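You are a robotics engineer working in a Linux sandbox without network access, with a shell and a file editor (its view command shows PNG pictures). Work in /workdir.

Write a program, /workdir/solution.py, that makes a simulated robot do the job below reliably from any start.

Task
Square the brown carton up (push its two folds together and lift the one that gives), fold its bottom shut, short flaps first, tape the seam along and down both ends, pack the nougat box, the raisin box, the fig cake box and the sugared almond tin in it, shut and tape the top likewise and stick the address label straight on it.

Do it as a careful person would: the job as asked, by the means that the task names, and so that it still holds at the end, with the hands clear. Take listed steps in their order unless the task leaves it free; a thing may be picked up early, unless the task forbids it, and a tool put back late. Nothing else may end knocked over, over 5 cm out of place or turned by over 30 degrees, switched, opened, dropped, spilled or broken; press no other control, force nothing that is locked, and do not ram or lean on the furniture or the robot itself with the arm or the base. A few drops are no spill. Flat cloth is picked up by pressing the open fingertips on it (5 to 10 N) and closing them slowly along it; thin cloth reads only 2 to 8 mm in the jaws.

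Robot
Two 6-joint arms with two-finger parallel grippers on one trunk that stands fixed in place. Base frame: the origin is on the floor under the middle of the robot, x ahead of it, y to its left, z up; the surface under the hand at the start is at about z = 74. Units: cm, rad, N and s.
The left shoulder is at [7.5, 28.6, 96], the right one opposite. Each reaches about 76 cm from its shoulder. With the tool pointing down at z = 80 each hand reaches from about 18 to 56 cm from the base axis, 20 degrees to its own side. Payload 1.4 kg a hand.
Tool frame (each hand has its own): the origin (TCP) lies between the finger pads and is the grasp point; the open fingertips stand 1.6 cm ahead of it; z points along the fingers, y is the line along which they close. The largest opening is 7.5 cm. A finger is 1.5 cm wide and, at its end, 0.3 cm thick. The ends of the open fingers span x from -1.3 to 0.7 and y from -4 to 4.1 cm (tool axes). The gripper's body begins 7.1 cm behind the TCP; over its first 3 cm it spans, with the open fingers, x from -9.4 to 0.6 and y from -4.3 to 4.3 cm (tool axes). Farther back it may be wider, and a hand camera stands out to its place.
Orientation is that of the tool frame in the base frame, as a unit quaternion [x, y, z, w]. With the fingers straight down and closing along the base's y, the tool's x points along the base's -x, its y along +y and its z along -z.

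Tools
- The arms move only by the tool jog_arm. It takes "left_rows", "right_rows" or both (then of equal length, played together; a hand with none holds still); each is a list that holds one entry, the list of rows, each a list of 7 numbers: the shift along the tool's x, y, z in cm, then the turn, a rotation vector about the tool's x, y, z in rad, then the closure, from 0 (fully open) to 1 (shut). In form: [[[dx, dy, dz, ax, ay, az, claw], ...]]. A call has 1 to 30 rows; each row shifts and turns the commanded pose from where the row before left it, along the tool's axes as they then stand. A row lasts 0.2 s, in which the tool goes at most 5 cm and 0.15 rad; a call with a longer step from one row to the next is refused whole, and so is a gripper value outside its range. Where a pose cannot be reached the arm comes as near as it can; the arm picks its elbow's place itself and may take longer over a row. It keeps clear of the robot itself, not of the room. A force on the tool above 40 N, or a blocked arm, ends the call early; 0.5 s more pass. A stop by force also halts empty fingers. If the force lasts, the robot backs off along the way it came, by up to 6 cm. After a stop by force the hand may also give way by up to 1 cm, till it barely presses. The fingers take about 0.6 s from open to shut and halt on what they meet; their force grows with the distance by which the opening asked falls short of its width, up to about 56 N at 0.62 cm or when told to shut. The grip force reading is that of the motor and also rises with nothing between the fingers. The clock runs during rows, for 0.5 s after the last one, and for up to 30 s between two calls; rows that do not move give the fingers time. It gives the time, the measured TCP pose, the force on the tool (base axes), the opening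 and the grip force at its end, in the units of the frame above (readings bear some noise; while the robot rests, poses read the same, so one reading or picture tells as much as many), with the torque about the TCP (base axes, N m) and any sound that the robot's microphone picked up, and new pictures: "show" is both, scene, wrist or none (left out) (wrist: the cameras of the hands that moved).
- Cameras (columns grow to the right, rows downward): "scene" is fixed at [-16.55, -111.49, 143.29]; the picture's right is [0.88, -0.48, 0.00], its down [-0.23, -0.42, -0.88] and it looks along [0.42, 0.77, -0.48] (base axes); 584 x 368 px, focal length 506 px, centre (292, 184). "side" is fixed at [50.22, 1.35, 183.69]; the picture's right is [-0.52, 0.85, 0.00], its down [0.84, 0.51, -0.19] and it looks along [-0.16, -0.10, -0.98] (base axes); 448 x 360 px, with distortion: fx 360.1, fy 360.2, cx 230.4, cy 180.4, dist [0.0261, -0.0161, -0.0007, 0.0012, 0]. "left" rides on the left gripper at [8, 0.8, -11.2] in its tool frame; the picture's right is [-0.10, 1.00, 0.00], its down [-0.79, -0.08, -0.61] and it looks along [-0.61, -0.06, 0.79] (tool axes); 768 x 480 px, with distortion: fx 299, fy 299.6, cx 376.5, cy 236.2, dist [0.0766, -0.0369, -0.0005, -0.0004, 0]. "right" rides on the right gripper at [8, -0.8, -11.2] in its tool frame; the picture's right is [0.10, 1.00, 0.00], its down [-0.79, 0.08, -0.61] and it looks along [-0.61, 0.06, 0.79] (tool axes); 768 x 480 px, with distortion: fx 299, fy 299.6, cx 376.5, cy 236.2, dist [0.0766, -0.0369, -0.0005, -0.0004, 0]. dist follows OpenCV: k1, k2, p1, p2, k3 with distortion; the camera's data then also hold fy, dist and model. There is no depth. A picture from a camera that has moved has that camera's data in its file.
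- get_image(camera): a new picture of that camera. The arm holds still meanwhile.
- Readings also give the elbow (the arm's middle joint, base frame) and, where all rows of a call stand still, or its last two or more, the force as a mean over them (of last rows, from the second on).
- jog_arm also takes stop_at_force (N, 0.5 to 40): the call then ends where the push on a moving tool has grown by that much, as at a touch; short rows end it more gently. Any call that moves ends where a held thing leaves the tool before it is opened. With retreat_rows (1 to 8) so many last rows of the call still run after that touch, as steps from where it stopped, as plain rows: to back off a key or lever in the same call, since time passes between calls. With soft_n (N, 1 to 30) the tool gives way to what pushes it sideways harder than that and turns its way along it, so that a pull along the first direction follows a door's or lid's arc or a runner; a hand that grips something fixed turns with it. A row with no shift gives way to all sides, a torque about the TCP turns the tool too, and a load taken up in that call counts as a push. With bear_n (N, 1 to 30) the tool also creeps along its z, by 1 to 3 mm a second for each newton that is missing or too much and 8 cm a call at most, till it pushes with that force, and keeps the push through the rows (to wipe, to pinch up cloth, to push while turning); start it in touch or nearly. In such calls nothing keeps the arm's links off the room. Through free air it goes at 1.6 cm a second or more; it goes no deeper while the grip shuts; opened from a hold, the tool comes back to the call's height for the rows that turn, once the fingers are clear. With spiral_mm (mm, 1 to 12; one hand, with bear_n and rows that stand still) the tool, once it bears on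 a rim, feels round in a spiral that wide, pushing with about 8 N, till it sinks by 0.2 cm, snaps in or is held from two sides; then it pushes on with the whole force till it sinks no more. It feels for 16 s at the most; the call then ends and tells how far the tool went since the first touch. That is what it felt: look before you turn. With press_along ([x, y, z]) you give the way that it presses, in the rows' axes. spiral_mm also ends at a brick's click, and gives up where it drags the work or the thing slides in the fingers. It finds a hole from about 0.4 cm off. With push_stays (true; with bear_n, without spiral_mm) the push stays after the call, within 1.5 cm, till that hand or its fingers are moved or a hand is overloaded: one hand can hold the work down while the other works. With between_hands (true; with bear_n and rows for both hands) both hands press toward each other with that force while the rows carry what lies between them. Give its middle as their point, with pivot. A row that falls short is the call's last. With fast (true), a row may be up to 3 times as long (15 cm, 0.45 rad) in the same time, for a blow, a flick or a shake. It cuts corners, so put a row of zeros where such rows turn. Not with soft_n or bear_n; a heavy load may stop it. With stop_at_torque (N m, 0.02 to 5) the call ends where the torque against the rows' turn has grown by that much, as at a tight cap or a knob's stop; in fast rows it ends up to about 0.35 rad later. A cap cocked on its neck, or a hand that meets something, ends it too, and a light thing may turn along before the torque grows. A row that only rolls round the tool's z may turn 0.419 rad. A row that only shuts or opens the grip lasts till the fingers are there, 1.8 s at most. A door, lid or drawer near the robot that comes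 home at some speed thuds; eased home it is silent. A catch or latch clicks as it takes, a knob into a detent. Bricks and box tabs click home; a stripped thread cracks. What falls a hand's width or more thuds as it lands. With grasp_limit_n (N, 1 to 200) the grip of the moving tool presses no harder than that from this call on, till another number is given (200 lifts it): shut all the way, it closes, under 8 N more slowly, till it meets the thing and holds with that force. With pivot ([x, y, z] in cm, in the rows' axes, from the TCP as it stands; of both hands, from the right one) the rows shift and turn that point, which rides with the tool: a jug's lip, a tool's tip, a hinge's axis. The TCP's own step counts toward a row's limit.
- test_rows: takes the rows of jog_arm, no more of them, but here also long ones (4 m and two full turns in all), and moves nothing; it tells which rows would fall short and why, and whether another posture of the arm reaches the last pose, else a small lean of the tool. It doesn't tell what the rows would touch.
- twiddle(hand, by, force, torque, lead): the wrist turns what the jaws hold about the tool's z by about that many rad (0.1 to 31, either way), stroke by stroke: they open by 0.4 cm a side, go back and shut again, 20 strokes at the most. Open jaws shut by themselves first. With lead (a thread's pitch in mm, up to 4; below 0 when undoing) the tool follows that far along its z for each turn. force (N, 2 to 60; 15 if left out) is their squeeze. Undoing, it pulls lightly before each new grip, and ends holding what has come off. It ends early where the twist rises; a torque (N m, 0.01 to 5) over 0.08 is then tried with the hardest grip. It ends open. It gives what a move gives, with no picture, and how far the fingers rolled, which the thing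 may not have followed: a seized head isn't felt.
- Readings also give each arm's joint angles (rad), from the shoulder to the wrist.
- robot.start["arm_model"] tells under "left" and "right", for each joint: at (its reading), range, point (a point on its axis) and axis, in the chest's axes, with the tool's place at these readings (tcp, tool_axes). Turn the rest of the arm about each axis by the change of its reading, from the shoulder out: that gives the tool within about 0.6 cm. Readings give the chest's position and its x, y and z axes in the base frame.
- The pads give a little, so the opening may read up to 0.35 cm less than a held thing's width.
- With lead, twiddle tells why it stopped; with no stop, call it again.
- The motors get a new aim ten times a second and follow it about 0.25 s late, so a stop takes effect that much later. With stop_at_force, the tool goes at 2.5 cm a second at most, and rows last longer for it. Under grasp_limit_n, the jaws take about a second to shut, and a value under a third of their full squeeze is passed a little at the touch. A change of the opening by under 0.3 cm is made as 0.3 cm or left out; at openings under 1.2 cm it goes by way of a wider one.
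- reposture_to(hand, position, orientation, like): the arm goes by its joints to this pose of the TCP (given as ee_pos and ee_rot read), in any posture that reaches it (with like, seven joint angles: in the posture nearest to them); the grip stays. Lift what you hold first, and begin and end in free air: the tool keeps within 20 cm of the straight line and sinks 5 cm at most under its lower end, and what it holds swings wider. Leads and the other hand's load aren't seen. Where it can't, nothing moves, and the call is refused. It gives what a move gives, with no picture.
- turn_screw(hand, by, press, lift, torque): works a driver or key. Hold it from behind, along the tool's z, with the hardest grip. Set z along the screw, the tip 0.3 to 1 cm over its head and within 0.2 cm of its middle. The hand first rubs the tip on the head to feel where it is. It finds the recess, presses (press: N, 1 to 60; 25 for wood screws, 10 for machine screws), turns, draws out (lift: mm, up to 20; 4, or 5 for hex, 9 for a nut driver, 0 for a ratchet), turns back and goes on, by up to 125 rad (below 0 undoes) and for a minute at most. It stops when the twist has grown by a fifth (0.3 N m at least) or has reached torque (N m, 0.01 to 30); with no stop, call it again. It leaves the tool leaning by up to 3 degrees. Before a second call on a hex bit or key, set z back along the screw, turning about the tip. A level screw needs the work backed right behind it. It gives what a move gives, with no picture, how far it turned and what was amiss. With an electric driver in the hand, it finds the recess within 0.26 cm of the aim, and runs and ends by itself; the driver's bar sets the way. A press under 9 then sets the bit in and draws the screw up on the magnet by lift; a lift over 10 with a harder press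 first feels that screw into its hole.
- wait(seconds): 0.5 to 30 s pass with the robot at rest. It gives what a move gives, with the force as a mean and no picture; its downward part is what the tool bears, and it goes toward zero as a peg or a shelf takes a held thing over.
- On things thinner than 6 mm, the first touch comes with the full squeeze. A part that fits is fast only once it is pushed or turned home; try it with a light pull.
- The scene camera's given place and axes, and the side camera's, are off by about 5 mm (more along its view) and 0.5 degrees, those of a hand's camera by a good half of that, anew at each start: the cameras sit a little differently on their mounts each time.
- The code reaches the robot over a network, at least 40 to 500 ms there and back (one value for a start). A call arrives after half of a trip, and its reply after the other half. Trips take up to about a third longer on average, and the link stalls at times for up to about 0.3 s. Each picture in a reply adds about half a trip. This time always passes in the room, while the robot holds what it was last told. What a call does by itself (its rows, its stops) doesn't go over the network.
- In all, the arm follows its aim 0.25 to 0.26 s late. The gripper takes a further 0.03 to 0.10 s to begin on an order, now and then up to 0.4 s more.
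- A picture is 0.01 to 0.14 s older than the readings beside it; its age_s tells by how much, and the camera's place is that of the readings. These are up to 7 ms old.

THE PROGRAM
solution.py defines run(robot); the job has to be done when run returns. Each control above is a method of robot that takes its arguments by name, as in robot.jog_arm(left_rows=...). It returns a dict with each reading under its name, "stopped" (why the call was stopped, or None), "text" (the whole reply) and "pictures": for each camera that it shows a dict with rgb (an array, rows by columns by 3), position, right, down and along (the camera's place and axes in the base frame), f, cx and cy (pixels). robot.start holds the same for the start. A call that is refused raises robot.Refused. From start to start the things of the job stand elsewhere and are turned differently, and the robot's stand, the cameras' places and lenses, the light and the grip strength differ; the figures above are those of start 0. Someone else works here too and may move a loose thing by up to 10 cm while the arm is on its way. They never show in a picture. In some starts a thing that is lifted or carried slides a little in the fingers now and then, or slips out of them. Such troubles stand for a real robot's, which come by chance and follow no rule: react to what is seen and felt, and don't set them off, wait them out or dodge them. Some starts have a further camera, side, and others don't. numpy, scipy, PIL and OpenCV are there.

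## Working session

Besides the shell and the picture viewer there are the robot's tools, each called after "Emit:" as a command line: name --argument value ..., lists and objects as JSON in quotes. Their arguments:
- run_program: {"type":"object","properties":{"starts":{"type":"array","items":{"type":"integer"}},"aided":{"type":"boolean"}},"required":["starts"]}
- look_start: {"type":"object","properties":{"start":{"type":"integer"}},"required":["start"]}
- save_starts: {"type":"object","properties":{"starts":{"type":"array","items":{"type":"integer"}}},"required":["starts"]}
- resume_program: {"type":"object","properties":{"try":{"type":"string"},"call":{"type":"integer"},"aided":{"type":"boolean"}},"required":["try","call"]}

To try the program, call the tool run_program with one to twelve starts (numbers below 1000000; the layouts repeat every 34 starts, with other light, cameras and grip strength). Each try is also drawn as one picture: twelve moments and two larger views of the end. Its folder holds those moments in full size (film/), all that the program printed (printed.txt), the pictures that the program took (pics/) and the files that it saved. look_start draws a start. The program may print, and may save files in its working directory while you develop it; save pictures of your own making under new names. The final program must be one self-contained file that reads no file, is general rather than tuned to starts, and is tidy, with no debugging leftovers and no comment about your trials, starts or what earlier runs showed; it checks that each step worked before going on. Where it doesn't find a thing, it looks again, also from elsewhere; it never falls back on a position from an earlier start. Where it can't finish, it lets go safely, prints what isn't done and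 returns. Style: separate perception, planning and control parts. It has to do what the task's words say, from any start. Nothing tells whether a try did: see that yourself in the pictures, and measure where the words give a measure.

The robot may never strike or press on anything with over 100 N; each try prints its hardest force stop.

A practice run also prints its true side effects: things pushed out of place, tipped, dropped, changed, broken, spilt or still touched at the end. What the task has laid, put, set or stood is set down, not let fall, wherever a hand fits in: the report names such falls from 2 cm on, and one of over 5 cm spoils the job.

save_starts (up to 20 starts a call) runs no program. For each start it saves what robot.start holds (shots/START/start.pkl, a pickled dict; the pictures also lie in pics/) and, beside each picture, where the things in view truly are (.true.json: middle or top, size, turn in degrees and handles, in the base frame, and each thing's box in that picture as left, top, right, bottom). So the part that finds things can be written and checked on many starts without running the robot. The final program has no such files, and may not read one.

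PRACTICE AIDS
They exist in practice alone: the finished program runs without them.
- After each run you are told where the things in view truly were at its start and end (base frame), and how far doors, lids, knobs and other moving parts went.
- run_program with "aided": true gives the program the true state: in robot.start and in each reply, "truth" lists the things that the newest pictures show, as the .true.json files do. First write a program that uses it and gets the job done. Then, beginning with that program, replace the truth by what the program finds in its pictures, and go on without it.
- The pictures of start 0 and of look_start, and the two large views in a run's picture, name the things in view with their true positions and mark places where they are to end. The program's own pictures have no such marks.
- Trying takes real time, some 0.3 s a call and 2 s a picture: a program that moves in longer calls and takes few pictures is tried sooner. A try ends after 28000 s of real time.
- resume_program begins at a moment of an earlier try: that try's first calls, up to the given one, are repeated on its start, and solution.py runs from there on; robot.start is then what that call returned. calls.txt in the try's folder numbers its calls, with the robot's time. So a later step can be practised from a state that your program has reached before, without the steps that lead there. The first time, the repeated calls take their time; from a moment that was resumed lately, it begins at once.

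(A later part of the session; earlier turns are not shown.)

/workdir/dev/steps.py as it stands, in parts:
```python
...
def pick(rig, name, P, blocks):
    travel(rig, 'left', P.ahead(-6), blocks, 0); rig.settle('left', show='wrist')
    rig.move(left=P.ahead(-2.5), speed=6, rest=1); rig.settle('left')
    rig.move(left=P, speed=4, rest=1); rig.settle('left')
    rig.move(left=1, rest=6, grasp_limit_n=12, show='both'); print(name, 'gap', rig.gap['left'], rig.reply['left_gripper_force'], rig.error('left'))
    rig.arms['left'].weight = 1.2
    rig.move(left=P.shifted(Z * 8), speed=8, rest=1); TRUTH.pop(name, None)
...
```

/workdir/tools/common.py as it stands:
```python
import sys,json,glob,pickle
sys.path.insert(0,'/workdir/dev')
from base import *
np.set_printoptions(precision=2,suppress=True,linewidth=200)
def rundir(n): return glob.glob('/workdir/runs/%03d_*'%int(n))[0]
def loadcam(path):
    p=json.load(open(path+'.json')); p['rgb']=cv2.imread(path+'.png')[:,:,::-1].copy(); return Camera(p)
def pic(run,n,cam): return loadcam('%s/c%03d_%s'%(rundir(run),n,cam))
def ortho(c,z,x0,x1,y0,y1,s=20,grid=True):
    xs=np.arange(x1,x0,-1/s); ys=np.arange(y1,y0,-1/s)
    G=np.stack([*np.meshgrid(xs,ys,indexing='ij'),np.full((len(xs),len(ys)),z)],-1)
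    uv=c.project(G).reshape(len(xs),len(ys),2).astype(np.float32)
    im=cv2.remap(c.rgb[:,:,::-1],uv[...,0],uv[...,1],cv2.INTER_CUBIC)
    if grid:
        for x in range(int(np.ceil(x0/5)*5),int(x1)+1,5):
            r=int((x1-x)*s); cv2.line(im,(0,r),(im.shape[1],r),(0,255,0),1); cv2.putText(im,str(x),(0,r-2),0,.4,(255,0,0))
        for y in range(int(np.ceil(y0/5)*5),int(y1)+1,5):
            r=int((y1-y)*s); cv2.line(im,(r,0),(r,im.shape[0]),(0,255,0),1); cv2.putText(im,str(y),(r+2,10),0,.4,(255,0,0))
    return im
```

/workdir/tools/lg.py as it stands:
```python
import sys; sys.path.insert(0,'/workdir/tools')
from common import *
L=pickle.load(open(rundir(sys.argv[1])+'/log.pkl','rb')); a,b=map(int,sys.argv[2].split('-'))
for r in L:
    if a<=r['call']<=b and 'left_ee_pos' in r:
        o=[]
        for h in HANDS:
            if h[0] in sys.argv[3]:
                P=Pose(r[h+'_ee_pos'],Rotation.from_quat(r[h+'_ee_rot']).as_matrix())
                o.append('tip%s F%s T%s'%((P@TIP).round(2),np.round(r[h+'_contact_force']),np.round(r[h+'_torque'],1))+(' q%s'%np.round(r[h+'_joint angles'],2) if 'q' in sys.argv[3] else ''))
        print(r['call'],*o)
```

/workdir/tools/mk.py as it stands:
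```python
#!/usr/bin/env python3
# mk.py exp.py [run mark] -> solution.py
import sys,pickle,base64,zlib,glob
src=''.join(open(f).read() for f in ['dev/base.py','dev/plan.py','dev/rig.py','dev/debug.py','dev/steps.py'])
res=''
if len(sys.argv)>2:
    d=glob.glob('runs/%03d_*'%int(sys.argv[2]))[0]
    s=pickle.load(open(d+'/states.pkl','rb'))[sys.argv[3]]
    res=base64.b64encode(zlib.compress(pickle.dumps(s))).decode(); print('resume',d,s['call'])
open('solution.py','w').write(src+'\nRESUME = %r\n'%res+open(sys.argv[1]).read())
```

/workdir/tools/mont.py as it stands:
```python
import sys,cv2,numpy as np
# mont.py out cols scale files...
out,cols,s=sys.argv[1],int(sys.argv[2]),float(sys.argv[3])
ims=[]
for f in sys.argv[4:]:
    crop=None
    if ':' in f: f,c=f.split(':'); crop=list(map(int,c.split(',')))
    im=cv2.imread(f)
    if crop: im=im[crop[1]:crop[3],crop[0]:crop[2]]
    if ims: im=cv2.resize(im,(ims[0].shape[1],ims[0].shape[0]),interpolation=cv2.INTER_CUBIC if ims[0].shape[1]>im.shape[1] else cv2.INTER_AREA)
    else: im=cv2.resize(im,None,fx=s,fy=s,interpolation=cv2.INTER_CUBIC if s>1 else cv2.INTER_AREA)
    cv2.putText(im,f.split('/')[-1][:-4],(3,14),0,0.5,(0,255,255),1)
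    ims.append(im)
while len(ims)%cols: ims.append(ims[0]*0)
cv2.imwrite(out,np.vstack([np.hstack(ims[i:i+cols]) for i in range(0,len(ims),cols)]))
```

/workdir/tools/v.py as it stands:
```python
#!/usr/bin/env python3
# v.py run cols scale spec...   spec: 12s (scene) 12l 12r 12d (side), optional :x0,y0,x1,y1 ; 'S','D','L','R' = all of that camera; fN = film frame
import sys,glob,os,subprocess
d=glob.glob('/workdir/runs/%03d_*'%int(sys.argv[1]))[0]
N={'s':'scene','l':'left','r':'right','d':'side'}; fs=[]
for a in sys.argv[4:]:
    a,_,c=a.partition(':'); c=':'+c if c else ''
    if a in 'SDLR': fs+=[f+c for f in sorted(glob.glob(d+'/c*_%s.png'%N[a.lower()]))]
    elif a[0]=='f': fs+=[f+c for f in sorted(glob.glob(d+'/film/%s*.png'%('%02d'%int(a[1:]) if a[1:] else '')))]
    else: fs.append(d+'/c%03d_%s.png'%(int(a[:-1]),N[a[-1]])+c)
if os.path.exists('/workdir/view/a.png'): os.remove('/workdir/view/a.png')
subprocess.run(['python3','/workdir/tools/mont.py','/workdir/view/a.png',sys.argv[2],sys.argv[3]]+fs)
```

```bash
cd /workdir; python3 tools/v.py 84 3 1.0 255l 255r 283l; cp view/a.png view/b.png; python3 tools/v.py 84 4 1.5 256s:230,20,520,300 257s:230,20,520,300 258s:230,20,520,300 283s:130,60,420,340; python3 tools/lg.py 84 279-284 l; python3 - <<'E'
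import pickle
L=pickle.load(open('/workdir/runs/084_start42/log.pkl','rb'))
for r in L:
    if r['call'] in (257,258,283,284): print(r['call'],r.get('heard'),r['left_finger_gap'],r['left_gripper_force'],[ (t['centre'],t['tilt']) for t in r.get('truth') or [] if 'noug' in t['name']])
E
```

```text
279 tip[39.37 34.39 80.71] F[-2. -0.  0.] T[ 0. -0.  0.]
280 tip[39.41 35.06 77.54] F[-0. -1. -0.] T[0.  0.1 0. ]
281 tip[39.41 35.1  77.39] F[0. 0. 1.] T[-0.  0. -0.]
282 tip[39.33 35.72 74.88] F[ 0. -1.  0.] T[-0.   0.   0.1]
283 tip[39.27 35.83 74.7 ] F[-1. -0.  1.] T[-0. -0.  0.]
284 tip[39.77 35.75 83.29] F[-1.  1. -0.] T[-0. -0. -0.]
257 None 7.49 0.2 [([39.6, 37.1, 75.2], 0)]
258 None 7.49 0.0 [([39.6, 37.1, 75.2], 0)]
283 None 5.11 11.4 [([39.4, 37.1, 75.2], 0)]
284 None 1.97 0.1 [([39.5, 37.1, 75.2], 0)]
```

View /workdir/view/a.png

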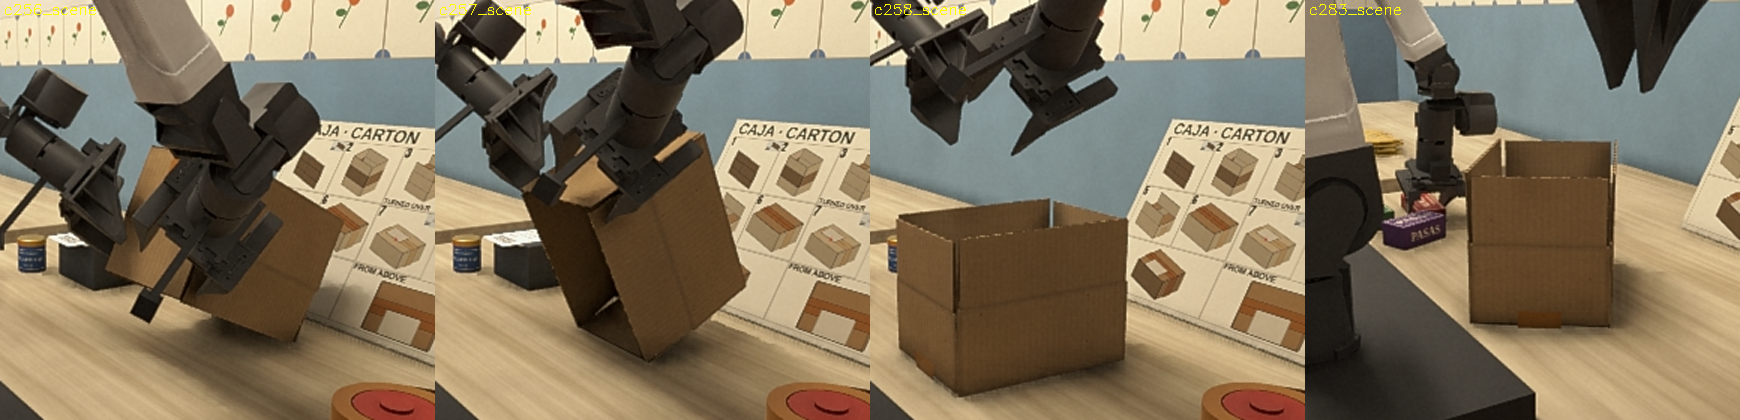

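View /workdir/view/b.png

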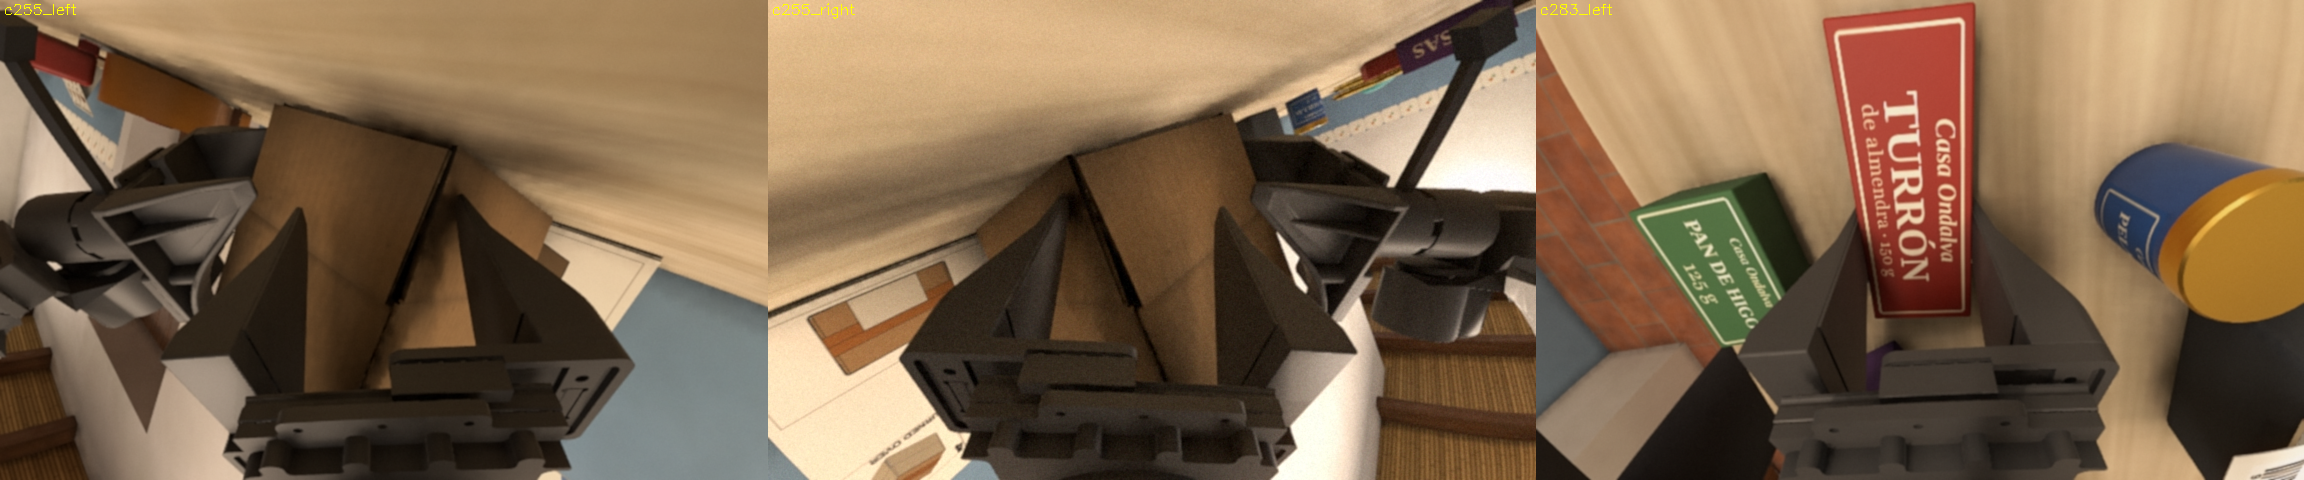

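```bash
cd /workdir
sed -i 's/grasp_limit_n=12, show/grasp_limit_n=16, show/' dev/steps.py
python3 tools/mk.py dev/exp.py 84 brought; python3 tools/dry.py | grep -o -e 'DRY.*' -e 'travel.*' -e 'dry.*' -e '.*Error.*' -e 'no route' | head -30
```

```text
resume runs/084_start42 276
dry time 147 s, calls 331
```

Emit:
resume_program --try "084_start42" --call 276 --aided true

```text
start 42: the program ran to its end; ended at 673 s after 18 calls; force stops 0; side effects: pc nougat is still touched; pc nougat does not stay where it was left; picture: runs/085_start42/film.png
truly, at the start (base frame, cm): brown carton middle [44.7, -4.5, 74.2], turned -90.0 degrees; nougat box middle [39.6, 37.1, 75.2], turned -98.0 degrees; brown carton inside top [40.5, -4.5, 81.8], turned -90.0 degrees; raisin box middle [32.9, 23.4, 75.8], turned 22.0 degrees; fig cake box middle [29.1, 12.1, 75.5], turned 95.0 degrees; sugared almond tin middle [50.3, 34.2, 76.9], turned -42.0 degrees; address label middle [55.2, 23.0, 81.5], turned -90.0 degrees; brown carton front bottom flap middle [36.1, -4.5, 74.2], turned to 0.0 degrees (shut 90.0, open 0.0); brown carton left bottom flap middle [36.5, -1.0, 74.8], turned to 0.0 degrees (shut 90.0, open 0.0); brown carton back bottom flap middle [36.1, -19.5, 75.1], turned to 0.0 degrees (shut 90.0, open 0.0); brown carton left wall middle [44.7, -1.0, 74.8], turned to 2.0 degrees (shut 90.0, open 0.0); brown carton right bottom flap middle [36.5, -23.0, 74.4], turned to -0.0 degrees (shut 90.0, open 0.0); brown carton back wall middle [44.7, -19.5, 75.1], turned to 178.0 degrees (shut 90.0, open 0.0); brown carton right wall middle [44.7, -23.0, 74.4], turned to 2.0 degrees (shut 90.0, open 0.0); label feeder middle [57.8, 23.0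, 77.7], turned -90.0 degrees; brown carton left top flap middle [52.9, -1.0, 74.8], turned to 0.0 degrees (shut 90.0, open 0.0)
truly, at the end (base frame, cm): brown carton middle [47.9, 16.5, 85.4], turned -95.0 degrees; nougat box middle [51.8, -6.2, 98.6], turned 62.0 degrees; brown carton inside top [51.4, 8.5, 85.1], turned -95.0 degrees; raisin box middle [32.9, 23.4, 75.8], turned 22.0 degrees; fig cake box middle [30.0, 35.1, 75.5], turned -89.0 degrees; sugared almond tin middle [50.3, 34.2, 76.9], turned -42.0 degrees; address label middle [55.2, 23.0, 81.5], turned -90.0 degrees; brown carton right wall middle [47.2, 8.5, 96.5], turned to 88.0 degrees (shut 90.0, open 0.0); brown carton right bottom flap middle [51.6, 8.1, 92.7], turned to 89.8 degrees (shut 90.0, open 0.0); brown carton back wall middle [46.5, 1.2, 85.3], turned to 92.0 degrees (shut 90.0, open 0.0); brown carton back bottom flap middle [51.7, 4.6, 85.5], turned to 90.1 degrees (shut 90.0, open 0.0); brown carton right top flap middle [39.1, 9.2, 95.4], turned to 16.5 degrees (shut 90.0, open 0.0); brown carton back top flap middle [38.1, 0.5, 85.3], turned to -22.0 degrees (shut 90.0, open 0.0); brown carton front bottom flap middle [52.3, 12.3, 85.2], turned to 90.1 degrees (shut 90.0, open 0.0); brown carton left bottom flap middle [51.7, 8.9, 78.0], turned to 89.8 degrees (shut 90.0, open 0.0); brown carton front top flap middle [39.3, 17.2, 85.4], turned to 1.2 degrees (shut 90.0, open 0.0)
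truly, parts that move: brown carton front bottom flap turns from 90 (shut) to 0 (open) degrees: 0 at the start, 0 to 90.3 on the way, 90.1 at the end; brown carton left bottom flap turns from 90 (shut) to 0 (open) degrees: 0 at the start, 0 to 90 on the way, 89.8 at the end; brown carton back bottom flap turns from 90 (shut) to 0 (open) degrees: 0 at the start, 0 to 90.2 on the way, 90.1 at the end; brown carton left wall turns from 90 (shut) to 0 (open) degrees: 2 at the start, 2 to 88 on the way, 88 at the end; brown carton right bottom flap turns from 90 (shut) to 0 (open) degrees: -0 at the start, -0 to 90 on the way, 89.8 at the end; brown carton back wall turns from 90 (shut) to 0 (open) degrees: 178 at the start, 92 to 178 on the way, 92 at the end; brown carton right wall turns from 90 (shut) to 0 (open) degrees: 2 at the start, 2 to 88 on the way, 88 at the end; brown carton left top flap turns from 90 (shut) to 0 (open) degrees: 0 at the start, 0 to 1 on the way, 1 at the end
nougat box gap 5.11 11.1 [ 0.07 -0.06  0.17]
   e [-0.96  1.51 -3.83] [ 2.4 -1.4  6.7]   e [ -1.1    4.22 -10.66] [-5.   1.9 21.3]!! #293 stopped in row 4 (left hand): the arm was blocked (hand on something outside); the commanded pose is now the measured one
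#294 abort W88 B 90 90 90 90 T 1~ 16 1 -22 c[47.2 8.9 85.4] x[0 0.04 -1 ] z[-1 0.09 0 ] | l[51.8 -5.3 100.6] e[4.5 -4.7 11.5] F[0 0 -0] r[29 -33.7 105.3] e[-1 0.3 1.3] F[0 -1 1]
```

```bash
cd /workdir; ls; ls runs | tail -5; wc -l dev/*.py tools/*.py
```

```text
dev
pics
runs
shots
solution.py
start0
tools
view
081_start42
082_start42
083_start42
084_start42
085_start42
  208 dev/base.py
  124 dev/debug.py
   48 dev/exp.py
   26 dev/exp2.py
   15 dev/exp3.py
   28 dev/exp_chain.py
   54 dev/exp_square.py
  158 dev/plan.py
  180 dev/rig.py
  393 dev/steps.py
   19 tools/common.py
   52 tools/dry.py
    2 tools/env.py
   30 tools/fitarms.py
   24 tools/fitarms2.py
   23 tools/fitbody.py
   30 tools/flipsearch.py
   11 tools/lg.py
   13 tools/maps.py
   10 tools/mk.py
   15 tools/mont.py
   16 tools/ov0.py
   12 tools/packsearch.py
   24 tools/stationB.py
   35 tools/tapesearch.py
   16 tools/tapesearch2.py
    6 tools/up.py
   12 tools/v.py
 1584 total
```

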